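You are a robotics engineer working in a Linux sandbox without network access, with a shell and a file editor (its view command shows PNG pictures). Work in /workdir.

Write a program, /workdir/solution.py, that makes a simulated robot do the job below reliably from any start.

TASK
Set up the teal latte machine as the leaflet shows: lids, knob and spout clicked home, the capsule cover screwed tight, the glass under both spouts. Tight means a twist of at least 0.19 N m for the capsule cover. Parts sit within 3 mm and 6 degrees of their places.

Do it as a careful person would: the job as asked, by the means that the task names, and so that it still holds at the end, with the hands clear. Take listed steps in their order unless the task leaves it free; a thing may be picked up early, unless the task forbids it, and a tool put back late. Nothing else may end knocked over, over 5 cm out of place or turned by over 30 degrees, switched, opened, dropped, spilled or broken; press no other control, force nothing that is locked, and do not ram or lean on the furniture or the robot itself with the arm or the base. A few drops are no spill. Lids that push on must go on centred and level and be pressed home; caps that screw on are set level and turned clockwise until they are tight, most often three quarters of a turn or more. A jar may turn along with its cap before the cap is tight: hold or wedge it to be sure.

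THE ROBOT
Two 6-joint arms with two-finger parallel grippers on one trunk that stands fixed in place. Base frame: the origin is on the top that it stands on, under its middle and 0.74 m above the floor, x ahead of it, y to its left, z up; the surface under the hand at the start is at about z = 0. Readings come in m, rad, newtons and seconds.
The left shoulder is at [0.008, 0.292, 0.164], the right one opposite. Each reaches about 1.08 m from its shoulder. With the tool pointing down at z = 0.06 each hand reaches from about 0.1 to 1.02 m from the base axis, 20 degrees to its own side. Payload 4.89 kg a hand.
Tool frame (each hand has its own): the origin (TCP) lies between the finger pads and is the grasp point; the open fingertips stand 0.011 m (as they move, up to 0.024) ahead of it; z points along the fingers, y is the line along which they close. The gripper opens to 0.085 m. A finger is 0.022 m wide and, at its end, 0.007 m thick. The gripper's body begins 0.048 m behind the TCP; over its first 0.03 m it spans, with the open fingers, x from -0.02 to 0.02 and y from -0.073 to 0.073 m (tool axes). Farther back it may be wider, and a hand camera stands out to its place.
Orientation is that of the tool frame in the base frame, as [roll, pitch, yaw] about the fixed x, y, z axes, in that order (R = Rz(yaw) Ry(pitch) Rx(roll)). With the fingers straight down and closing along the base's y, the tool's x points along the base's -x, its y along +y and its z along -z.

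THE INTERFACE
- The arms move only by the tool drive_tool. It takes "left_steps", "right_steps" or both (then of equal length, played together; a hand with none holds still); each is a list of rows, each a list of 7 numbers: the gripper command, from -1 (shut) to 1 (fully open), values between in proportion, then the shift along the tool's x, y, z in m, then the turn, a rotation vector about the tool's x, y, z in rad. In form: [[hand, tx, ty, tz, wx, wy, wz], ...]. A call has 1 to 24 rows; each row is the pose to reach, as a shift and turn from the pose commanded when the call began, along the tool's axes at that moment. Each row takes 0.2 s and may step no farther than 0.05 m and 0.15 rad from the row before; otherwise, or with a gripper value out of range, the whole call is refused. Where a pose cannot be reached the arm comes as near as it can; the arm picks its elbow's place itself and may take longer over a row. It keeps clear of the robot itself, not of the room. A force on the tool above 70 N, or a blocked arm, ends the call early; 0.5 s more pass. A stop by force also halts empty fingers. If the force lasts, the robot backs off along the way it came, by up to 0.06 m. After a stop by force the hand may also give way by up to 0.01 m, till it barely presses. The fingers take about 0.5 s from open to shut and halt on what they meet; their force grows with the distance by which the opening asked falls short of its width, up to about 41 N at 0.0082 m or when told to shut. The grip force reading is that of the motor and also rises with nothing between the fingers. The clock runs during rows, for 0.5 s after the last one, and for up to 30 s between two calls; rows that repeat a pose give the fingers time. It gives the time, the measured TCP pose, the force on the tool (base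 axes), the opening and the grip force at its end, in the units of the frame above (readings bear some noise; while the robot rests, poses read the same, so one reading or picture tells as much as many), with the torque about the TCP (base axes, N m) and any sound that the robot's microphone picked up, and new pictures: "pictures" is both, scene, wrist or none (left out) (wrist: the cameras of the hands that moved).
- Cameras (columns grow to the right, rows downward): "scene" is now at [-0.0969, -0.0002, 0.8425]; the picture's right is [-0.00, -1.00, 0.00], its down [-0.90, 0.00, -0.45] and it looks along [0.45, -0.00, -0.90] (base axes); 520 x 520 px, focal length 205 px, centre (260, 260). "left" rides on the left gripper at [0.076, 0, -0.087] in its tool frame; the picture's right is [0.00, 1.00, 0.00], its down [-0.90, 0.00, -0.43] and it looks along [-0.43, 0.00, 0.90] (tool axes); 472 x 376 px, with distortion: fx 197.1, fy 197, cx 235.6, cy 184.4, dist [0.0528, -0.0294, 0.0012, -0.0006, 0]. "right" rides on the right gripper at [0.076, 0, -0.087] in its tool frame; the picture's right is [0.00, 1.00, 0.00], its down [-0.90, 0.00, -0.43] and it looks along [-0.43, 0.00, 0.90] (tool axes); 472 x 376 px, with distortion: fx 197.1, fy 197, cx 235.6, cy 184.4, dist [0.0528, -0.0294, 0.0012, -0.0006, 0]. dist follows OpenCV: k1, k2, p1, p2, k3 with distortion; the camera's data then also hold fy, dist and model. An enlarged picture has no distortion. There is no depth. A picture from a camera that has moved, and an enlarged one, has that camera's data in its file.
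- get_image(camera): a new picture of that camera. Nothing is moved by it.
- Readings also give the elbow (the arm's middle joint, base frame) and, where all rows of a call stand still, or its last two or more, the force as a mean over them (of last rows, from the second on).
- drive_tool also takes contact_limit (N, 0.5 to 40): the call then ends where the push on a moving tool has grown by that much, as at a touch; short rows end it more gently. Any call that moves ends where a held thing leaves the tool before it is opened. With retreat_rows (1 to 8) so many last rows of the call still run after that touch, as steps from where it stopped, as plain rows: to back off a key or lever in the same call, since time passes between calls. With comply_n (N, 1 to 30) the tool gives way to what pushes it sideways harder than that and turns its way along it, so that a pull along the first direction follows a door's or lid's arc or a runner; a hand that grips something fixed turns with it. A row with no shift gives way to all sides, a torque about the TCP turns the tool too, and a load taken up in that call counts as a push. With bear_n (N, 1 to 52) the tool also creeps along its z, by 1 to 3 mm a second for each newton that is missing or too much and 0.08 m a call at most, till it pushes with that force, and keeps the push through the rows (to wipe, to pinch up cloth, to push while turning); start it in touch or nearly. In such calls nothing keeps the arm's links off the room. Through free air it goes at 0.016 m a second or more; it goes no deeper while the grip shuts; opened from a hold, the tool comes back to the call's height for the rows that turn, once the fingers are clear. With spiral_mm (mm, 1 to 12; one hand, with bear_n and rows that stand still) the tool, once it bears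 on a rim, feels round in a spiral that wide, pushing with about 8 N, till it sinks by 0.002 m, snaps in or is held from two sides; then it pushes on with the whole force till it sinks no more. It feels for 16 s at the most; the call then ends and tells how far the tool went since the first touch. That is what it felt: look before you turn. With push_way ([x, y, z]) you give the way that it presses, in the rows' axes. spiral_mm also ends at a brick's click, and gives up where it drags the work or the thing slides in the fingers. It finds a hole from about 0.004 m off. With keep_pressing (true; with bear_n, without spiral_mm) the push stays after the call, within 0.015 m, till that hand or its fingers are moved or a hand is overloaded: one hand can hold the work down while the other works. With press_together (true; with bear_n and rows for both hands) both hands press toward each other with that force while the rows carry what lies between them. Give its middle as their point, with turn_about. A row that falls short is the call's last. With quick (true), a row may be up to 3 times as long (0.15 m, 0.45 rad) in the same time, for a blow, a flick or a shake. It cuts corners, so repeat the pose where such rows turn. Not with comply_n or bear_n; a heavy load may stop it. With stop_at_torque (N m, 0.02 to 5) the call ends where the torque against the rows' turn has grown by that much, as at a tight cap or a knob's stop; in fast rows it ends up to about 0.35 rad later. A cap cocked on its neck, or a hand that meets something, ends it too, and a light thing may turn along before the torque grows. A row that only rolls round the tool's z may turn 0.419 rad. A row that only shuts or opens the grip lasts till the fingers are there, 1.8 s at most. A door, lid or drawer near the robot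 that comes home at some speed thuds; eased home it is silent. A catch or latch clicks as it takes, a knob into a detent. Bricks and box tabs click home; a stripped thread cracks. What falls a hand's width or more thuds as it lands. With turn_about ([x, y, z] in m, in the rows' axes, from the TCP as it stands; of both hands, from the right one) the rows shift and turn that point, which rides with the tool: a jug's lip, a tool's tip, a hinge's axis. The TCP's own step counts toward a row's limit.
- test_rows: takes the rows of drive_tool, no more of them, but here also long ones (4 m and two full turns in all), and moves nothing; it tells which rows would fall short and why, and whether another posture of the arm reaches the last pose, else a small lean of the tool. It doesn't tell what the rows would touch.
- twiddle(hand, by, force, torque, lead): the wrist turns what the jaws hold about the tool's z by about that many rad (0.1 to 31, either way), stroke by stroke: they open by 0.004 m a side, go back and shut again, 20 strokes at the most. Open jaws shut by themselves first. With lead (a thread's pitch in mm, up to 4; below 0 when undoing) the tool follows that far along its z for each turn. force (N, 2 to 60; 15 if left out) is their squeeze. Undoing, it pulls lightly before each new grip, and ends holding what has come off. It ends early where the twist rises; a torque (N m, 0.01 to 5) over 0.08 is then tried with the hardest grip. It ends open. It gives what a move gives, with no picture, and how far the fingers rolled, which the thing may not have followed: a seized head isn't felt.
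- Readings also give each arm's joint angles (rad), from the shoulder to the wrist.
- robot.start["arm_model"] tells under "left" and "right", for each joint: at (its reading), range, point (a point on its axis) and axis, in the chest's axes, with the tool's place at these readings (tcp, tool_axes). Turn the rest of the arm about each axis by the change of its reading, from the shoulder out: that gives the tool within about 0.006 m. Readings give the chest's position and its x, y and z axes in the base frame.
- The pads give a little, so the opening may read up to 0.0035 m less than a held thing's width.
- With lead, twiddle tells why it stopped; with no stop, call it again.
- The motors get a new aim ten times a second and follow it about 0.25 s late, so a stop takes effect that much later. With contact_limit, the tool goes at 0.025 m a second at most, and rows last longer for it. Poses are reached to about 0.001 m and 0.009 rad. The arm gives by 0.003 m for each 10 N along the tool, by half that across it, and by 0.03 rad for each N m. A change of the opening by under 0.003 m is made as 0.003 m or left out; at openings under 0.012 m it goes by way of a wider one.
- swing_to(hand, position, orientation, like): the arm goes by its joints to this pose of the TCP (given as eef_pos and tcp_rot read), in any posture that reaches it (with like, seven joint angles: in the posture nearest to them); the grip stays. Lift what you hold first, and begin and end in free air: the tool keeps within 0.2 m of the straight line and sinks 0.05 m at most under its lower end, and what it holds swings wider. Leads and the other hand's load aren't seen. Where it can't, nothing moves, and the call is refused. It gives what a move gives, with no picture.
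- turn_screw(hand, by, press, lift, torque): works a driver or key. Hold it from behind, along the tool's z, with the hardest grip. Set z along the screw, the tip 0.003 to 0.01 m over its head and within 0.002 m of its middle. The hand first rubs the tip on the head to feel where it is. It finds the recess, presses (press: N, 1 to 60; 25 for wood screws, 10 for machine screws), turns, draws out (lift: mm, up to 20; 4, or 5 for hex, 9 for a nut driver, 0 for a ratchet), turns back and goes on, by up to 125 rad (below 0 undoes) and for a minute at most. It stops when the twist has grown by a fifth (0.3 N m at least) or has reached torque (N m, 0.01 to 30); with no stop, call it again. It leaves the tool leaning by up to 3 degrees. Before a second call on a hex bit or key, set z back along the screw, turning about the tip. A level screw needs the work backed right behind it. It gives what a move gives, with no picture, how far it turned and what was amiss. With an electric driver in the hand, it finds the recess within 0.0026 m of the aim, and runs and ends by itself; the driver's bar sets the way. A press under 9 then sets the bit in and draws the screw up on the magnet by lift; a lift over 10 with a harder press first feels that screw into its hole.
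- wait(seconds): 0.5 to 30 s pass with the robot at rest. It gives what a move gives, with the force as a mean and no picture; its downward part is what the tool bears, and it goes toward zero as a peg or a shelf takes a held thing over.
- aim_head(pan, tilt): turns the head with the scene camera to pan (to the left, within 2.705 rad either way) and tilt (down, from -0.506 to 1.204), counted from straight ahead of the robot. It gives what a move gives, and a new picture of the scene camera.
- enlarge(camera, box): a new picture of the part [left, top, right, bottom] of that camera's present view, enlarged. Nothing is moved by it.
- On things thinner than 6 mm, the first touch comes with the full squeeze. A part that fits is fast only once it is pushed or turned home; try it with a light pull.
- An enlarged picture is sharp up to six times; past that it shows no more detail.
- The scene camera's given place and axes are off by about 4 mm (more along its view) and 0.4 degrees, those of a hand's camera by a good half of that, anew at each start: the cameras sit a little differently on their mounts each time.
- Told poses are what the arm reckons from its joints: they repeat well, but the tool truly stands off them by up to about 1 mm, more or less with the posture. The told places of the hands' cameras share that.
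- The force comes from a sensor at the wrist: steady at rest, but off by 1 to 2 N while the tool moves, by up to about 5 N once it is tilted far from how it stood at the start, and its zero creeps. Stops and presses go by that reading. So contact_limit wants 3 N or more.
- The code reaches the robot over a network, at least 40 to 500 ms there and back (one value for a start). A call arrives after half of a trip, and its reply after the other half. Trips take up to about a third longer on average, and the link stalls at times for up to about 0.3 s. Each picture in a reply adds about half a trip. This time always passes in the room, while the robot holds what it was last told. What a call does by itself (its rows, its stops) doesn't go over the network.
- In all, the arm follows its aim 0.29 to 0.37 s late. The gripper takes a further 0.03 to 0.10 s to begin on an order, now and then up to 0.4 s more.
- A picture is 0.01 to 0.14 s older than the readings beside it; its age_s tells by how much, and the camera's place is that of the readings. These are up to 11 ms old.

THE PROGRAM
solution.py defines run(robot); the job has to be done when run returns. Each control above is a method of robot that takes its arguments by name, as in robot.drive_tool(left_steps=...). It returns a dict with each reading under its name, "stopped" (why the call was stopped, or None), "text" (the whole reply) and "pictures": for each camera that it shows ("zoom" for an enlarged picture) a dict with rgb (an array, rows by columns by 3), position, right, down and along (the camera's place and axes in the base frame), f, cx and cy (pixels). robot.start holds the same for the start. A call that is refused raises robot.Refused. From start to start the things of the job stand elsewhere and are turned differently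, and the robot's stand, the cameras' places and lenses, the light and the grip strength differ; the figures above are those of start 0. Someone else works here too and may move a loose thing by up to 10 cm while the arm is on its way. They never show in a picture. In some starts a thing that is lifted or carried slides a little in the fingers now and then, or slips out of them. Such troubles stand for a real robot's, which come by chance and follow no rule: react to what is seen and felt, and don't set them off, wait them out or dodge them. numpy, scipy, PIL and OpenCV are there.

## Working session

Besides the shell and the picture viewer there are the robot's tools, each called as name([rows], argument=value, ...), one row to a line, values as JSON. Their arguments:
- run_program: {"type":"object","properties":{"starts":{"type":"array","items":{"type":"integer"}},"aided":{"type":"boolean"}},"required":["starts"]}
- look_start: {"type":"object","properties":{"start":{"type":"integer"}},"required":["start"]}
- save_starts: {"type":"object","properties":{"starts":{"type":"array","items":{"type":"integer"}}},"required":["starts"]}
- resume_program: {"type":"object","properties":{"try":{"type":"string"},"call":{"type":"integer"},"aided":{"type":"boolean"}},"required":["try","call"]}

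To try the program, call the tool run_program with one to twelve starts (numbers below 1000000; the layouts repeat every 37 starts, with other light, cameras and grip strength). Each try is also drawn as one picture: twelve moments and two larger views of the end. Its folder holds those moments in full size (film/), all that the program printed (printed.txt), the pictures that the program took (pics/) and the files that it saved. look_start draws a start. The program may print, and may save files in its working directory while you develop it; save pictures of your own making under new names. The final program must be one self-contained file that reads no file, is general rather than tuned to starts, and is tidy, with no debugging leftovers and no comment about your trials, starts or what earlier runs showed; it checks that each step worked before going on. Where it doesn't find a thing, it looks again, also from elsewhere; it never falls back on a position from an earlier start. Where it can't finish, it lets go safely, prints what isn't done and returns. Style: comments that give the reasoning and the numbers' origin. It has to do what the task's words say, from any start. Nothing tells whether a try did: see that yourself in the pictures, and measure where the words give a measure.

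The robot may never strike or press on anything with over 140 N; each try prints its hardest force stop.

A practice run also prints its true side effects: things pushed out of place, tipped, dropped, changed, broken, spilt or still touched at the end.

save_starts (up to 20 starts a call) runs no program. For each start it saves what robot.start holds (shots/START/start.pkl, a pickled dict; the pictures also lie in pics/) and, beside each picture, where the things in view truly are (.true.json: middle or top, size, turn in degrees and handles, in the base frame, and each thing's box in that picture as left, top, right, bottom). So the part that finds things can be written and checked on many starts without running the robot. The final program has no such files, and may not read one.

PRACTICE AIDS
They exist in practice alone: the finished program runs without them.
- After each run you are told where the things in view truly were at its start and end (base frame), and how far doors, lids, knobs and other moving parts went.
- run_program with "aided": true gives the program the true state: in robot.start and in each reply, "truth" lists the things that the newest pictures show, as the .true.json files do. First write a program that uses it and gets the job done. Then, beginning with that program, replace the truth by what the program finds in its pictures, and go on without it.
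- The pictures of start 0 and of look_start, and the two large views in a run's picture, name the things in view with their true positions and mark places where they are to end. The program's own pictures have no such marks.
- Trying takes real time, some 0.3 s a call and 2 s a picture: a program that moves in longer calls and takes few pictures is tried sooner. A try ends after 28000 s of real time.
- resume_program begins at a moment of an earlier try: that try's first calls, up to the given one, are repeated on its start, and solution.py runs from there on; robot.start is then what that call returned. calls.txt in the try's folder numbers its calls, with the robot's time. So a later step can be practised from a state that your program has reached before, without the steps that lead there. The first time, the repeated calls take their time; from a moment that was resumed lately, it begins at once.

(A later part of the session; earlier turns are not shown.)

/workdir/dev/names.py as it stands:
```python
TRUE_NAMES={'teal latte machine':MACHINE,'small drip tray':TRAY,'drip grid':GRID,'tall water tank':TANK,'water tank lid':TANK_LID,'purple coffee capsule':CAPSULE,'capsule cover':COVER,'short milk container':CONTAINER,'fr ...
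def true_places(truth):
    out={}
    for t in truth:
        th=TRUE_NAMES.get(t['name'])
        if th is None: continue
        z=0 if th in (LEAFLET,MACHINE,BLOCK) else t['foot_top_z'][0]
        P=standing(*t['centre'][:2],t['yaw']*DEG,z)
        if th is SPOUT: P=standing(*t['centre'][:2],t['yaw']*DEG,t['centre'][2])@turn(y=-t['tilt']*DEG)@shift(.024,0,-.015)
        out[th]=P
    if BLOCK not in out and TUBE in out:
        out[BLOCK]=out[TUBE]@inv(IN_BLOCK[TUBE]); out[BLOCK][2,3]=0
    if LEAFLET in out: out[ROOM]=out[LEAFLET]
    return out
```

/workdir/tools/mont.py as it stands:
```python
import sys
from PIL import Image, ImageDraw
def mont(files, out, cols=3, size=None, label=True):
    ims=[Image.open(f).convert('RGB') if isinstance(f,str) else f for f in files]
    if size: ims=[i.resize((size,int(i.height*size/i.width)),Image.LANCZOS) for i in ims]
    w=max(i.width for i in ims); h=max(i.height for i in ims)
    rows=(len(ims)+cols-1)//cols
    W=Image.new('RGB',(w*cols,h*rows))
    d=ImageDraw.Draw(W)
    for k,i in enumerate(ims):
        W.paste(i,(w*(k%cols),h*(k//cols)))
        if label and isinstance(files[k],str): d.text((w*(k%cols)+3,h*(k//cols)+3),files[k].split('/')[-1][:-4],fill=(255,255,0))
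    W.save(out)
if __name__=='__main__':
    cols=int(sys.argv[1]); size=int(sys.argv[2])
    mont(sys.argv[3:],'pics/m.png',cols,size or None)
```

```bash
cd /workdir && cat dev/log.py dev/slips.py tools/dv.py
```

```text
import pickle, traceback, os, builtins, time as _time
from PIL import Image as _Image
np.set_printoptions(precision=2,suppress=True,linewidth=200)
DEV={'truth':{},'n':0,'log':[],'job':None,'fits':[],'t':0,'notes':[]}
os.makedirs('fits',exist_ok=True)
_TR=open('trace.txt','w')
def trace(*a): builtins.print(*a,file=_TR,flush=True)
def print(*a):
    trace('>>>',*a); builtins.print(f"#{DEV['n']}",*a)
SHAPES={id(t.shape):t for t in TRUE_NAMES.values()}
class _Robot:
    def __init__(s,robot): s.robot=robot; s.start=robot.start; s.Refused=robot.Refused
    def __getattr__(s,control):
        def f(**a):
            DEV['n']+=1; r=getattr(s.robot,control)(**a); DEV['last']=r; return r
        return f
_call=Cell.call
def _logged(self,control,**a):
    DEV['job']=self; DEV['last']=None
    try: return _call(self,control,**a)
    finally:
        if DEV['last']: _note(self,control,a,DEV['last'])
def _note(self,control,a,r):
    DEV['t']=r.get('time',DEV['t'])
    for t in r.get('truth') or []:
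        o=DEV['truth'].get(t['name']); DEV['truth'][t['name']]=t
        th=TRUE_NAMES.get(t['name'])
        if o and th in self.places and th not in self.seated and DEV.get('stage')!='slide_tray' and norm(np.subtract(o['centre'],t['centre']))>.004 and norm(np.subtract(t['centre'][:2],self.places[th][:2,3]))>(.03 if th is SPOUT else .006): print(f"TRUTH MOVED {t['name']} {o['centre']} -> {t['centre']} tilt {t.get('tilt')}")
    if DEV.get('stage') in ('press','let_go','press_with_fingertips') and TUBE in self.seated and KNOB in self.seated and SPOUT not in self.seated:
        tp=true_places(DEV['truth'].values())
        if SPOUT in tp and FROTHING_LID in tp: trace(f"    #{DEV['n']} spoutyaw {DEV['stage']} {wrap(yaw_of(tp[SPOUT])-yaw_of(tp[FROTHING_LID]))/DEG:.0f}", 'fresh' if any(TRUE_NAMES.get(t['name']) is SPOUT for t in r.get('truth') or []) else 'stale')
    extra=[l for l in r['text'].split('\n') if l and not l.startswith(('left_','right_','time','chest','head pan','left:','right:','zoom','scene','left joints allow','right joints allow'))]
    h=[x for x in self.hands if x.side+'_steps' in a or a.get('hand')==x.side]
    if h and (r['stopped'] or extra or control!='drive_tool' or DEV.get('all')):
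        h=h[0]; txt=' | '.join(extra).replace('the force on the tool changed by as much as was asked; the commanded pose now lies on the row\'s line, as far along as the tool got','TOUCH')
        trace(f"    #{DEV['n']} t={r['time']:.0f} {control} {h.side} p={h.pose[:3,3]*1e3} F={h.force} M={np.array(r[h.side+'_moment'])} w={h.width*1e3:.1f} ff={r[h.side+'_finger_force']}", txt[:330])
    for k,p in r['pictures'].items():
        DEV['log'].append(dict(p,n=DEV['n'],kind=k,cam=a.get('camera'),truth=dict(DEV['truth']),seen=[t['name'] for t in r.get('truth') or []],stage=DEV.get('stage'),
            places={t.name:P.copy() for t,P in self.places.items()},seated=[t.name for t in self.seated],scene_mount=self.scene.mount.copy(),
            hunches=[(t.name,P.copy()) for t,P in self.hunches],dropped=[t.name for t in self.dropped],
            hands={x.side:dict(pose=x.pose.copy(),joints=x.joints.copy(),width=x.width,mount=x.camera.mount.copy(),on_carrier=x.camera.on_carrier,load=x.load and (x.load[0].name,x.load[1].copy())) for x in self.hands}))
        DEV['log'][-1]['rgb']=cv2.imencode('.png',p['rgb'])[1]
Cell.call=_logged
def _vs(thing,T):
    tr=true_places(DEV['truth'].values()).get(thing)
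    return '' if tr is None else f"vs truth {(T[:3,3]-tr[:3,3])*1e3} {wrap(yaw_of(T)-yaw_of(tr),thing.period or 1e-9)/DEG:.1f}"
def _save(v,shape,T,label):
    im=v.rgb.copy()
    for p in v.edges(shape,inv(v.pose)@T)[1]: cv2.circle(im,tuple(np.round(p*8).astype(int)),6,(255,0,0),-1,cv2.LINE_AA,3)
    cv2.putText(im,f"{DEV['n']} {label}",(3,14),0,.5,(255,255,0),1,cv2.LINE_AA)
    _Image.fromarray(im).save(f"fits/{DEV['n']:04d}_{label[:-5].replace(' ','_')}.jpg",quality=85)
_refit=refit
def refit(view,shape,pose,spread,*a,**k):
    new,met=_refit(view,shape,pose,spread,*a,**k)
    if not DEV.get('seeking') and DEV.get('stage') in ('measure_seat','calibrate'): DEV['fits'].append((view,shape,pose,new,met))
    return new,met
_seek=seek
def seek(view,shape,pose,*a,**k):
    DEV['seeking']=True
    try: new,met=_seek(view,shape,pose,*a,**k)
    finally: DEV['seeking']=False
    if DEV.get('stage') in ('measure','measure_load','check'): DEV['fits'].append((view,shape,pose,new,met))
    return new,met
_fit=fit
def fit(terms,spread,reaches,start=0.):
    x,met=_fit(terms,spread,reaches,start)
    if spread is AS_A_WHOLE: trace(f"    #{DEV['n']} whole met {met:.2f} x {x/MM_DEG}")
    return x,met
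_cands=candidates
def candidates(rests,views):
    t0=_time.process_time(); out=_cands(rests,views)
    trace(f"    #{DEV['n']} search {len(rests)} rests, {len(views)} views, {_time.process_time()-t0:.1f} s")
    for m,t,T in out[:16]:
        if m>.3: trace(f"        {m:.2f} {t.name} {T[:3,3]*1e3} lean {lean_of(T)/DEG:.0f} {_vs(t,T)}")
    return out
_ident=identify
def identify(view,things,hunch):
    m,t,T=out=_ident(view,things,hunch)
    trace(f"    #{DEV['n']} identify {hunch[0].name} -> {m:.2f} {t.name} {T[:3,3]*1e3} lean {lean_of(T)/DEG:.0f} {_vs(t,T)}")
    _save(view,t.shape,T,f"{t.name} {m:.2f}")
    return out
_judge=judge
def judge(views,thing,pose):
    r=_judge(views,thing,pose)
    if DEV.get('stage')=='review': trace(f"    #{DEV['n']} review {DEV['log'][-1]['cam']} {thing.name} met {r[1]:.2f} moved {norm(r[0][:3,3]-pose[:3,3])*1e3:.1f}", 'DOUBT' if r[1]<.4 or norm(r[0][:3,3]-pose[:3,3])>.005 else '')
    return r
def _flush():
    F=DEV['fits']; DEV['fits']=[]
    for v,shape,pose,new,met in F:
        key=id(shape)
        thing=SHAPES[key]; name=thing.name
        trace(f"    #{DEV['n']} {DEV.get('was')} {name} met {met:.2f} moved {(new[:3,3]-pose[:3,3])*1e3} {rotvec(inv(pose)@new)/DEG}",_vs(thing,new))
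        _save(v,shape,new,f"{name} {met:.2f}")
def _wrap(name,announce,flush=False,after=None):
    f=getattr(Job,name,None)
    if f is None: return
    def g(self,*a,**k):
        d=[x.name if isinstance(x,Thing) else x.side if isinstance(x,Hand) else f"{x.part.name} [{x.hand.side} cost {x.cost:.1f} tilt {math.asin(np.clip(x.tool[2,0],-1,1))/-DEG:.0f} w {x.grip.width*1e3:.0f}{' BENCH' if x.spot is not None else ''}]" if isinstance(x,Plan) else '' for x in a]
        if announce: trace(f"#{DEV['n']} t={DEV['t']:.0f} == {name}",*d)
        old=DEV.get('stage'); DEV['stage']=name; was=DEV.get('all')
        if name in ('press',): DEV['all']=True
        if flush: DEV['fits']=[]
        try: return f(self,*a,**k)
        finally:
            DEV['stage']=old; DEV['all']=was; DEV['was']=name
            if flush: _flush()
            if after: after(self,*a)
    setattr(Job,name,g)
def _short(self,hand,part,goal=None):
    if hand.load and goal is not None: trace(f"    {part.name}: load - goal {(hand.load_pose[:3,3]-goal[:3,3])*1e3} F={hand.force}")
def _cal(self,hand=None):
    c=hand.camera if hand else self.scene
    if MACHINE in self.places: trace('    mount',c.mount[:3]*1e3,c.mount[3:]/DEG,'machine',_vs(MACHINE,self.places[MACHINE]),'leaflet',_vs(LEAFLET,self.places.get(LEAFLET,np.eye(4))))
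for _n in ('take','put','finish','set_down','slide_tray','press_with_fingertips','screw','back_off','detour','go_and_see','lose','wind_up','tiles','hand_on','righting','parking'): _wrap(_n,True)
_wrap('calibrate',True,True,after=_cal); _wrap('get_bearings',True,after=_cal)
for _n in ('review','follow_hunches','let_go'): _wrap(_n,False)
for _n in ('measure','measure_load','measure_seat','check'): _wrap(_n,False,True)
for _n in ('insert','press'): _wrap(_n,False,after=_short)
_run=run
def run(robot):
    for t in robot.start.get('truth') or []: DEV['truth'][t['name']]=t
    try: _run(_Robot(robot))
    except Exception:
        trace(traceback.format_exc()); builtins.print(traceback.format_exc()[-600:])
    pickle.dump(DEV['log'],open('log.pkl','wb'))
    job=DEV['job']
    if DEV['truth']:
        job.call('get_image',camera='scene')
        TP=true_places(DEV['truth'].values()); W={MACHINE:TP[MACHINE]}; bad=[]
        for p in PARTS:
            W[p]=W[p.host]@p.seat; d=inv(W[p])@TP[p]; yaw=wrap(yaw_of(d),p.period if len(p.turns)<3 else 1e-9)/DEG
            trace('final',p.name,d[:3,3]*1e3,round(yaw,1))
            if norm(d[:3,3])>.0025 or abs(yaw)>4: bad.append(f"{p.name} {norm(d[:3,3])*1e3:.1f} mm {yaw:.0f} deg")
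        builtins.print('off:',bad if len(bad)<4 else len(bad))
    builtins.print(f"calls {DEV['n']} time {DEV['t']:.0f} cpu {_time.process_time():.0f}")

import random as _random
_R=_random.Random()
_drive=Cell.drive
def _drive_and_slip(self,hand,poses,**o):
    part=hand.load and hand.load[0]
    stage=DEV.get('stage')
    doom=DEV['doom'].get(part)
    if doom and stage==doom[0] and len(poses)>7 and o.get('contact_limit',9)>5 and DEV.get('carry'):
        del DEV['doom'][part]
        k=max(2,min(len(poses)-4,int(len(poses)*doom[1])))
        first=k//20*20
        if first: _drive(self,hand,poses[:first],**o)
        steps=[inv(hand.pose)@p for p in poses[first:k+3]]
        rows=[[(hand.opening if first+i<k-1 else min(.085,hand.width+.006))/.0425-1,*map(float,s[:3,3]),*map(float,rotvec(s))] for i,s in enumerate(steps)]
        rows+=[rows[-1]]*(len(rows)<24)
        self.robot.drive_tool(**{hand.side+'_steps':rows})
        r=self.robot.drive_tool(**{hand.side+'_steps':[[min(.085,hand.width+.012)/.0425-1,0,0,0,0,0,0]]*4})
        hand.read(r)
        trace(f"#{DEV['n']} == SPILL {part.name} {stage} row {k} of {len(poses)} at {hand.pose[:3,3]*1e3}")
        try: return _drive(self,hand,[hand.pose]*3)
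        finally:
            tr=[t for c in ('scene',hand.side) for t in self.robot.get_image(camera=c).get('truth') or [] if TRUE_NAMES.get(t['name']) is part]
            DEV['spilt'].append(f"{part.name} from z{hand.pose[2,3]*1e3:.0f} -> "+(f"{np.round(np.array(tr[0]['centre'])*1e3).astype(int).tolist()} foot {tr[0]['foot_top_z'][0]*1e3:.0f} tilt {tr[0]['tilt']}" if tr else '?'))
            trace('    landed',DEV['spilt'][-1])
    return _drive(self,hand,poses,**o)
Cell.drive=_drive_and_slip
_travel=Cell.travel
def _travel2(self,*a,**k):
    DEV['carry']=True
    try: return _travel(self,*a,**k)
    finally: DEV['carry']=False
Cell.travel=_travel2
_take3=Job.take
def _take4(self,plan):
    g=Job.grasp
    def g2(s,p): g(s,p); DEV['carry']=True
    Job.grasp=g2
    try: return _take3(self,plan)
    finally: Job.grasp=g; DEV['carry']=False
Job.take=_take4
def print(*a):
    trace('>>>',*a)
    if 'slipped' not in a[0]: DEV['said'].append(a[0].replace('Trouble: the ',''))
def _run(robot):
    _R.seed(int(robot.start['pictures']['scene']['rgb'].sum()))
    DEV['doom']={p:(('take',_R.uniform(.5,.9)) if _R.random()<.15 else ('put',_R.random())) for p in PARTS if _R.random()<RATE}
    job=Job(robot)
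    for part in PARTS:
        if part.host is MACHINE or part.host in job.seated:
            DEV['spilt']=[]; DEV['said']=[]; n,t=DEV['n'],DEV['t']
            try: job.install(part)
            except Trouble as trouble: job.wind_up()
            except Exception:
                trace(traceback.format_exc()); builtins.print(traceback.format_exc()[-500:]); job.wind_up()
            job.failures[MACHINE]=0
            if DEV['spilt'] or part not in job.seated or DEV['said']:
                builtins.print('OK  ' if part in job.seated else 'FAIL',f"#{n} {DEV['t']-t:.0f}s",'; '.join(DEV['spilt']) or part.name,[f'{k[:60]} x{v}' for k,v in Counter(DEV['said']).items()][:4] or '')
    job.wind_up()
RATE=.5
import sys,pickle,glob,os
sys.path.insert(0,'/workdir/tools')
for _f in sorted(glob.glob('/workdir/src/*.py')):
    exec(compile(open(_f).read(),_f,'exec'))
from mont import mont
from PIL import Image
np.set_printoptions(precision=2,suppress=True,linewidth=170)
def draw(view,items,scale=1,label='',reach=None):
    im=cv2.resize(view.rgb,None,fx=scale,fy=scale,interpolation=cv2.INTER_CUBIC).copy()
    for shape,seen in items:
        s,px,n,d,w=view.edges(shape,seen)
        for p in px:
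            cv2.circle(im,tuple(np.round(((p+.5)*scale-.5)*8).astype(int)),6,(255,0,0),-1,cv2.LINE_AA,3)
    cv2.putText(im,label,(3,12),0,.42,(255,255,0),1,cv2.LINE_AA)
    return Image.fromarray(im)
exec(open('/workdir/dev/names.py').read())
BY_NAME={t.name:t for t in PARTS+[MACHINE,BLOCK,LEAFLET,ROOM,BENCH,MAST]}
def load_log(run):
    L=pickle.load(open(glob.glob(f'/workdir/runs/{run}*/log.pkl')[0],'rb'))
    for p in L: p['rgb']=cv2.imdecode(p['rgb'],cv2.IMREAD_UNCHANGED)
    return L
class Fake:
    def __init__(s,i=0): s.start=pickle.load(open(f'/workdir/shots/{i}/start.pkl','rb'))
def job_at(p,start=0):
    j=Job(Fake(start)); j.places={BY_NAME[k]:v for k,v in p['places'].items()}
    for h in j.hands:
        d=p['hands'][h.side]; h.pose=d['pose']; h.joints=d['joints']; h.width=d['width']; h.camera.mount[:]=d['mount']; h.camera.on_carrier=d.get('on_carrier',h.camera.on_carrier); h.load=d['load'] and (BY_NAME[d['load'][0]],d['load'][1])
    j.seated=[BY_NAME[n] for n in p.get('seated',[])]
    j.dropped={BY_NAME[n] for n in p.get('dropped',[])}
    j.scene.mount[:]=p.get('scene_mount',0)
    if p['cam']=='scene': j.scene.on_carrier=Camera(p,np.eye(4)).on_carrier
    return j
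def view_of(p,j=None):
    j=j or job_at(p); h=[h for h in j.hands if h.side==p['cam']]; h=h[0] if h else None
    return j,h,j.outlook(h,picture=p)
```

```bash
cd /workdir && grep -v "review" runs/024_start55/trace.txt | grep -n "" | awk '/take water tank/{f=1} f' | head -120 | cut -c1-230
```

```text
152:#241 t=413 == take water tank [right cost 3.6 tilt 0 w 54]
153:    #247 measure water tank met 0.81 moved [ 0.54  1.02 -0.46] [ 0.   -0.21 -0.06] vs truth [ 0.58  0.32 -1.03] 0.3
154:    #250 measure water tank met 0.73 moved [-0.03  0.02 -0.16] [-0.03 -0.16  0.21] vs truth [ 0.49  0.1  -0.74] 0.5
155:    #253 measure_load water tank met 0.62 moved [ 0.32  0.24 -0.06] [-0.04 -0.26 -0.26] vs truth [ 0.6   0.31 -0.02] -0.3
156:    #258 search 1 rests, 1 views, 0.6 s
157:#258 t=449 == hand_on water tank [right cost 3.6 tilt 0 w 54] 
158:#258 t=449 == put water tank [right cost 1.6 tilt 0 w 54]
159:#260 == SPILL water tank put row 2 of 9 at [331.8 223.4 201.8]
160:#261 t=449 == lose water tank 
161:    landed water tank from z202 -> [358, 430, 43] foot 0 tilt 90
162:>>> Trouble: the water tank has slipped out of the fingers.
163:#263 t=457 == back_off
164:#266 t=457 == lose glass 
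165:    #270 identify water tank -> 0.21 water tank [341.88 272.7   27.  ] lean 90 vs truth [ -16.12 -157.3    27.  ] -72.9
166:    #271 identify glass -> 0.72 glass [113.47 110.28  -0.57] lean 0 vs truth [-0.53 -1.72 -0.57] 0.0
167:#273 t=468 == tiles
168:    #279 search 6 rests, 7 views, 11.3 s
169:        0.51 water tank [374.18 499.31  42.5 ] lean 90 vs truth [16.18 69.31 42.5 ] -0.2
170:        0.51 water tank [374.11 499.3   42.5 ] lean 90 vs truth [16.11 69.3  42.5 ] -0.2
171:        0.51 water tank [374.03 499.25  42.5 ] lean 90 vs truth [16.03 69.25 42.5 ] -0.2
172:        0.42 water tank [ 367.79 -327.3    42.5 ] lean 90 vs truth [   9.79 -757.3    42.5 ] -9.4
173:        0.41 water tank [ 379.49 -333.56   27.  ] lean 90 vs truth [  21.49 -763.56   27.  ] 78.0
174:        0.39 water tank [ 344.54 -389.36   42.5 ] lean 90 vs truth [ -13.46 -819.36   42.5 ] -8.3
175:        0.39 water tank [ 343.11 -385.98   42.5 ] lean 90 vs truth [ -14.89 -815.98   42.5 ] -9.7
176:        0.39 water tank [ 421.33 -197.97   42.5 ] lean 90 vs truth [  63.33 -627.97   42.5 ] -9.5
177:        0.39 water tank [353.82 403.49 140.  ] lean 180 vs truth [ -4.18 -26.51 140.  ] -0.0
178:        0.39 water tank [ 438.72 -206.72   27.  ] lean 90 vs truth [  80.72 -636.72   27.  ] 78.0
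179:        0.37 water tank [ 329.24 -272.89    0.  ] lean 0 vs truth [ -28.76 -702.89    0.  ] 80.8
180:        0.37 water tank [ 349.26 -264.35    0.  ] lean 0 vs truth [  -8.74 -694.35    0.  ] -9.2
181:        0.37 water tank [ 484.66 -344.92   42.5 ] lean 90 vs truth [ 126.66 -774.92   42.5 ] 80.3
182:        0.32 water tank [ 510.7  -344.46   27.  ] lean 90 vs truth [ 152.7  -774.46   27.  ] -8.2
183:        0.32 water tank [335.49 391.97 140.  ] lean 180 vs truth [-22.51 -38.03 140.  ] -89.6
184:        0.32 water tank [ 354.23 -390.38   27.  ] lean 90 vs truth [  -3.77 -820.38   27.  ] 78.6
185:#279 t=468 == go_and_see left water tank  
186:    #281 identify water tank -> 0.57 water tank [372.8  498.32  42.5 ] lean 90 vs truth [14.8  68.32 42.5 ] -0.0
187:#281 t=484 == take water tank [left cost 5.5 tilt 45 w 54]
188:    #285 identify water tank -> 0.76 water tank [373.26 497.93  42.5 ] lean 90 vs truth [15.26 67.93 42.5 ] -0.2
189:    #285 measure water tank met 0.86 moved [ 0.47 -0.4  -1.26] [ 0.17 -0.04 -0.  ] vs truth [15.26 67.93 41.24] -0.5
190:    #285 measure water tank met 0.86 moved [-1.18 -0.32 -1.26] [-1.21 -0.04  0.  ] vs truth [15.28 67.92 41.24] -0.5
191:    #285 measure water tank met 0.48 moved [-3.83  0.61  0.05] [ 0.    1.52 -0.  ] vs truth [ 1.86 70.38 27.05] 90.0
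192:    #285 measure water tank met 0.50 moved [ 2.16  1.15 -1.4 ] [-1.22  0.13  0.01] vs truth [-16.19 -66.22  41.1 ] -3.3
193:    #285 measure water tank met 0.39 moved [11.37 -4.18  0.54] [0.02 0.08 0.35] vs truth [ -6.48 -25.66 140.54] 0.1
194:    #285 measure water tank met 0.26 moved [ 2.48 -0.8   0.68] [-0.05  1.47  0.01] vs truth [-26.96 -66.56  27.68] 89.9
195:    #285 measure water tank met 0.86 moved [ 0.47 -0.4  -1.26] [ 0.17 -0.04 -0.  ] vs truth [15.26 67.93 41.24] -0.5
196:    #288 measure water tank met 0.79 moved [0.04 0.31 0.22] [-0.02  0.05  0.  ] vs truth [15.3  68.24 42.72] -2.7
197:    #295 measure_load water tank met 0.77 moved [0.02 0.33 0.16] [ 0.01  0.11 -0.05] vs truth [15.93 67.84 42.64] 13.7
198:    #304 search 1 rests, 1 views, 1.0 s
199:        0.86 leaflet [522.97 -70.04   0.  ] lean 0 vs truth [-1.03 -0.04  0.  ] -0.1
200:        0.61 leaflet [522.15 100.53   0.  ] lean 0 vs truth [ -1.85 170.53   0.  ] -0.3
201:        0.58 leaflet [ 520.88 -239.44    0.  ] lean 0 vs truth [  -3.12 -169.44    0.  ] -0.1
202:#304 t=513 == hand_on water tank [left cost 5.5 tilt 45 w 54] 
203:#304 t=513 == put water tank [left cost 3.9 tilt 45 w 54]
204:    #307 measure_load water tank met 0.86 moved [ 0.4  -0.09  0.78] [ 0.09 -0.96 -0.13] vs truth [-0.01  0.06  1.29] -0.5
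205:    #308 whole met 0.61 x [-0.36 -0.2   0.42  0.02 -0.1   0.11]
206:    #308 whole met 0.61 x [-0.36 -0.2   0.42  0.02 -0.1   0.11]
207:    #308 whole met 0.61 x [-0.36 -0.2   0.42  0.02 -0.1   0.11]
208:    #308 whole met 0.61 x [-0.4  -0.32  0.49  0.02 -0.09  0.05]
209:    #308 measure_seat machine met 0.63 moved [ 0.09 -0.09 -0.08] [ 0.   -0.03  0.02] vs truth [-0.64  0.66 -0.23] -0.1
210:    #310 t=534 drive_tool left p=[296.9  87.1 156.5] F=[ 0.6 -1.7  0.9] M=[ 0.24  0.03 -0.05] w=54.0 ff=36.7 stopped in row 5 (left hand): TOUCH
211:    #311 measure_load water tank met 0.88 moved [-0.07 -0.07 -0.05] [-0.04 -0.04  0.1 ] vs truth [-0.73  0.9   0.96] -0.1
212:    #318 t=546 drive_tool left p=[297.   87.4 141.5] F=[ 1.2 -1.8  0.5] M=[ 0.03  0.05 -0.14] w=54.0 ff=37.3 stopped in row 18 (left hand): TOUCH
213:    water tank: load - goal [ 0.51 -0.13  0.48] F=[ 1.2 -1.8  0.5]
214:#320 t=550 == finish left water tank 
215:    #321 check water tank met 0.58 moved [ 0.29  0.86 -0.7 ] [ 0.14 -0.03 -1.22] vs truth [-0.53  0.7  -0.18] -1.3
216:    #330 search 1 rests, 1 views, 0.8 s
217:        0.86 leaflet [523.05 -70.04   0.  ] lean 0 vs truth [-0.95 -0.04  0.  ] -0.1
218:        0.62 leaflet [522.22 100.56   0.  ] lean 0 vs truth [ -1.78 170.56   0.  ] -0.3
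219:        0.58 leaflet [ 521.08 -239.61    0.  ] lean 0 vs truth [  -2.92 -169.61    0.  ] 0.0
220:#330 t=550 == take tank lid [right cost 7.1 tilt 0 w 12]
221:    #336 measure tank lid met 0.85 moved [1.79 0.43 0.21] [ 0.01 -0.01  0.06] vs truth [-0.3   0.42  0.21] 0.5
222:    #339 measure tank lid met 0.84 moved [-0.47 -0.08  0.2 ] [-0.   -0.03  0.11] vs truth [-0.77  0.34  0.2 ] 0.6
223:    #342 measure_load tank lid met 0.78 moved [0.09 0.07 0.29] [-0.03  0.01 -0.06] vs truth [-0.74 -0.18  0.2 ] -0.0
224:#345 t=580 == hand_on tank lid [right cost 7.1 tilt 0 w 12] 
225:#345 t=580 == put tank lid [right cost 2.6 tilt 0 w 12]
226:    #348 measure_load tank lid met 0.87 moved [ 0.71 -0.76 -8.56] [-0.15  0.39 -0.01] vs truth [ 0.2  -0.03  2.33] -0.3
227:    #349 whole met 0.67 x [ 0.34 -0.03  0.01 -0.04  0.13 -0.15]
228:    #349 whole met 0.67 x [ 0.37 -0.03 -0.   -0.03  0.12 -0.13]
229:    #349 whole met 0.67 x [ 0.34 -0.03  0.01 -0.04  0.13 -0.15]
230:    #349 whole met 0.67 x [ 0.4  -0.03 -0.01 -0.03  0.11 -0.12]
231:    #349 measure_seat water tank met 0.45 moved [0.02 0.03 0.  ] [-0.   -0.    0.03] vs truth [-0.46 -0.79  0.4 ] -0.4
232:    #352 t=596 drive_tool right p=[297.7  74.4 199.1] F=[ 0.5 -0.2  0.7] M=[0.02 0.08 0.  ] w=12.0 ff=35.0 stopped in row 6 (right hand): TOUCH
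233:    #353 measure_load tank lid met 0.88 moved [-0.11  0.06  0.05] [-0.03 -0.04 -0.08] vs truth [-0.08  0.17  0.77] 0.3
234:    #360 t=606 drive_tool right p=[297.7  74.3 199. ] F=[0.4 0.  0.8] M=[-0.06  0.07  0.01] w=12.0 ff=35.6 stopped in row 7 (right hand): TOUCH
235:    #361 measure_load tank lid met 0.87 moved [-0.09  0.04  0.06] [ 0.   -0.07 -0.06] vs truth [0.15 0.4  0.73] 0.3
236:    #368 t=616 drive_tool right p=[297.4  73.3 199.5] F=[ 0.3 -0.3  1.2] M=[0.04 0.01 0.  ] w=12.0 ff=35.7 stopped in row 5 (right hand): TOUCH
237:    #369 measure_load tank lid met 0.88 moved [-0.03  0.02 -0.01] [-0.   -0.03  0.  ] vs truth [-0.25 -0.    1.22] -0.2
238:    #374 t=623 drive_tool right p=[297.2  75.3 199.2] F=[ 1.6 -0.4  1.3] M=[0.04 0.23 0.01] w=12.0 ff=35.5 stopped in row 6 (right hand): TOUCH
239:    #375 measure_load tank lid met 0.87 moved [-0.02  0.01 -0.01] [-0.01 -0.03  0.01] vs truth [-0.47  0.    0.92] 0.3
240:    #382 t=633 drive_tool right p=[298.   73.5 199.3] F=[ 1.2  0.  -0.4] M=[0.   0.16 0.01] w=12.0 ff=35.3 stopped in row 6 (right hand): TOUCH
241:    #383 measure_load tank lid met 0.89 moved [-0.1   0.04  0.02] [ 0.02 -0.06 -0.02] vs truth [0.19 0.01 1.04] 0.3
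242:    #386 t=638 drive_tool right p=[297.1  73.8 198.8] F=[ 0.9 -0.5  0.5] M=[0.07 0.12 0.01] w=12.0 ff=35.2 stopped in row 6 (right hand): TOUCH
243:    #387 measure_load tank lid met 0.88 moved [-0.01  0.    0.01] [-0.   -0.04  0.  ] vs truth [ 0.26 -0.27  0.54] -0.2
244:    #392 t=645 drive_tool right p=[298.4  74.8 198.7] F=[ 0.6 -0.2  0.7] M=[0.01 0.08 0.01] w=12.0 ff=35.6 stopped in row 6 (right hand): TOUCH
245:    #393 measure_load tank lid met 0.88 moved [-0.02  0.01 -0.01] [ 0.   -0.04 -0.01] vs truth [ 0.36 -0.46  0.44] -0.3
246:    #400 t=655 drive_tool right p=[296.1  75.  198.7] F=[ 0.  -0.1  1. ] M=[0.01 0.03 0.01] w=12.0 ff=36.0 stopped in row 6 (right hand): TOUCH
247:    #401 measure_load tank lid met 0.89 moved [-0.04  0.02 -0.  ] [ 0.01 -0.04  0.01] vs truth [ 0.35 -0.13  0.43] -0.2
248:    #406 t=662 drive_tool right p=[297.5  72.8 198.8] F=[ 0.4 -0.2 -0.1] M=[0.01 0.05 0.  ] w=12.0 ff=35.2 stopped in row 6 (right hand): TOUCH
249:    #407 measure_load tank lid met 0.89 moved [-0.06  0.01 -0.  ] [-0.   -0.04 -0.  ] vs truth [ 0.61 -0.51  0.53] -0.2
250:    #414 t=672 drive_tool right p=[297.4  76.4 198.8] F=[0.8 0.1 1.2] M=[ 0.    0.09 -0.01] w=12.0 ff=35.3 stopped in row 7 (right hand): TOUCH
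251:    #415 measure_load tank lid met 0.89 moved [0.   0.01 0.  ] [-0.02 -0.04 -0.01] vs truth [0.5  0.2  0.53] 0.3
252:    #422 t=682 drive_tool right p=[298.6  73.2 198.8] F=[0.5 0.4 1.2] M=[-0.08  0.02 -0.01] w=12.0 ff=35.0 stopped in row 6 (right hand): TOUCH
253:    #423 measure_load tank lid met 0.90 moved [-0.02  0.03  0.02] [-0.01 -0.07 -0.  ] vs truth [-0.32  0.02  0.55] -0.2
254:    #430 t=692 drive_tool right p=[297.   73.1 198.6] F=[0.4 0.  0.4] M=[-0.02  0.06  0.  ] w=12.0 ff=35.9 stopped in row 6 (right hand): TOUCH
255:    #431 measure_load tank lid met 0.88 moved [-0.02 -0.02  0.01] [ 0.01 -0.07 -0.04] vs truth [ 0.26 -0.18  0.36] -0.4
256:    #435 t=698 drive_tool right p=[298.1  76.  198.7] F=[1.  0.3 1. ] M=[0.01 0.14 0.  ] w=12.0 ff=35.8 stopped in row 7 (right hand): TOUCH
257:    #436 measure_load tank lid met 0.89 moved [-0.03  0.04  0.01] [ 0.   -0.04  0.01] vs truth [ 0.25 -0.48  0.48] -0.4
258:    #443 t=708 drive_tool right p=[297.2  75.9 198.8] F=[ 1.2 -0.4  0.2] M=[ 0.04  0.15 -0.01] w=12.0 ff=35.8 stopped in row 6 (right hand): TOUCH
259:    #444 measure_load tank lid met 0.89 moved [ 0.    0.03 -0.01] [-0.01 -0.04  0.02] vs truth [ 0.35 -0.55  0.57] -0.4
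260:    #451 t=718 drive_tool right p=[299.4  74.9 198.7] F=[-0.3  0.5  1.8] M=[-0.07 -0.03 -0.01] w=12.0 ff=36.0 stopped in row 7 (right hand): TOUCH
261:    #452 measure_load tank lid met 0.90 moved [ 0.    0.02 -0.01] [-0.   -0.04  0.01] vs truth [ 0.55 -0.44  0.46] -0.4
262:    #459 t=727 drive_tool right p=[296.2  74.5 199.2] F=[ 0.7 -0.7  0.4] M=[0.08 0.13 0.  ] w=12.0 ff=35.5 stopped in row 6 (right hand): TOUCH
263:    #460 measure_load tank lid met 0.89 moved [ 0.01  0.04 -0.02] [-0.02 -0.04  0.03] vs truth [ 0.04 -0.    0.94] -0.2
264:    #466 t=736 drive_tool right p=[298.5  72.4 198.8] F=[ 1.1 -0.8  0.7] M=[ 0.09  0.14 -0.01] w=12.0 ff=34.8 stopped in row 5 (right hand): TOUCH
265:    #467 measure_load tank lid met 0.89 moved [-0.01  0.02  0.02] [-0.   -0.06 -0.02] vs truth [-0.25 -0.11  0.56] 0.2
266:    #474 t=745 drive_tool right p=[296.9  72.1 198.8] F=[ 1.3 -0.4  0.9] M=[0.04 0.15 0.  ] w=12.0 ff=35.9 stopped in row 6 (right hand): TOUCH
267:    #475 measure_load tank lid met 0.89 moved [0.01 0.01 0.01] [-0.01 -0.05  0.01] vs truth [ 0.13 -0.44  0.57] -0.2
268:    #482 t=755 drive_tool right p=[298.   77.1 198.7] F=[ 0.4 -0.5  0.9] M=[0.06 0.08 0.  ] w=12.0 ff=35.4 stopped in row 6 (right hand): TOUCH
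269:    #483 measure_load tank lid met 0.90 moved [-0.02  0.03  0.01] [-0.01 -0.03 -0.01] vs truth [ 0.15 -0.24  0.48] 0.2
270:    #489 t=763 drive_tool right p=[296.7  76.4 198.9] F=[0.8 0.2 0.7] M=[-0.07  0.12  0.  ] w=12.0 ff=35.6 stopped in row 6 (right hand): TOUCH
271:    #490 measure_load tank lid met 0.88 moved [ 0.03  0.01 -0.03] [-0.01 -0.01 -0.01] vs truth [-0.21  0.02  0.65] -0.3
```

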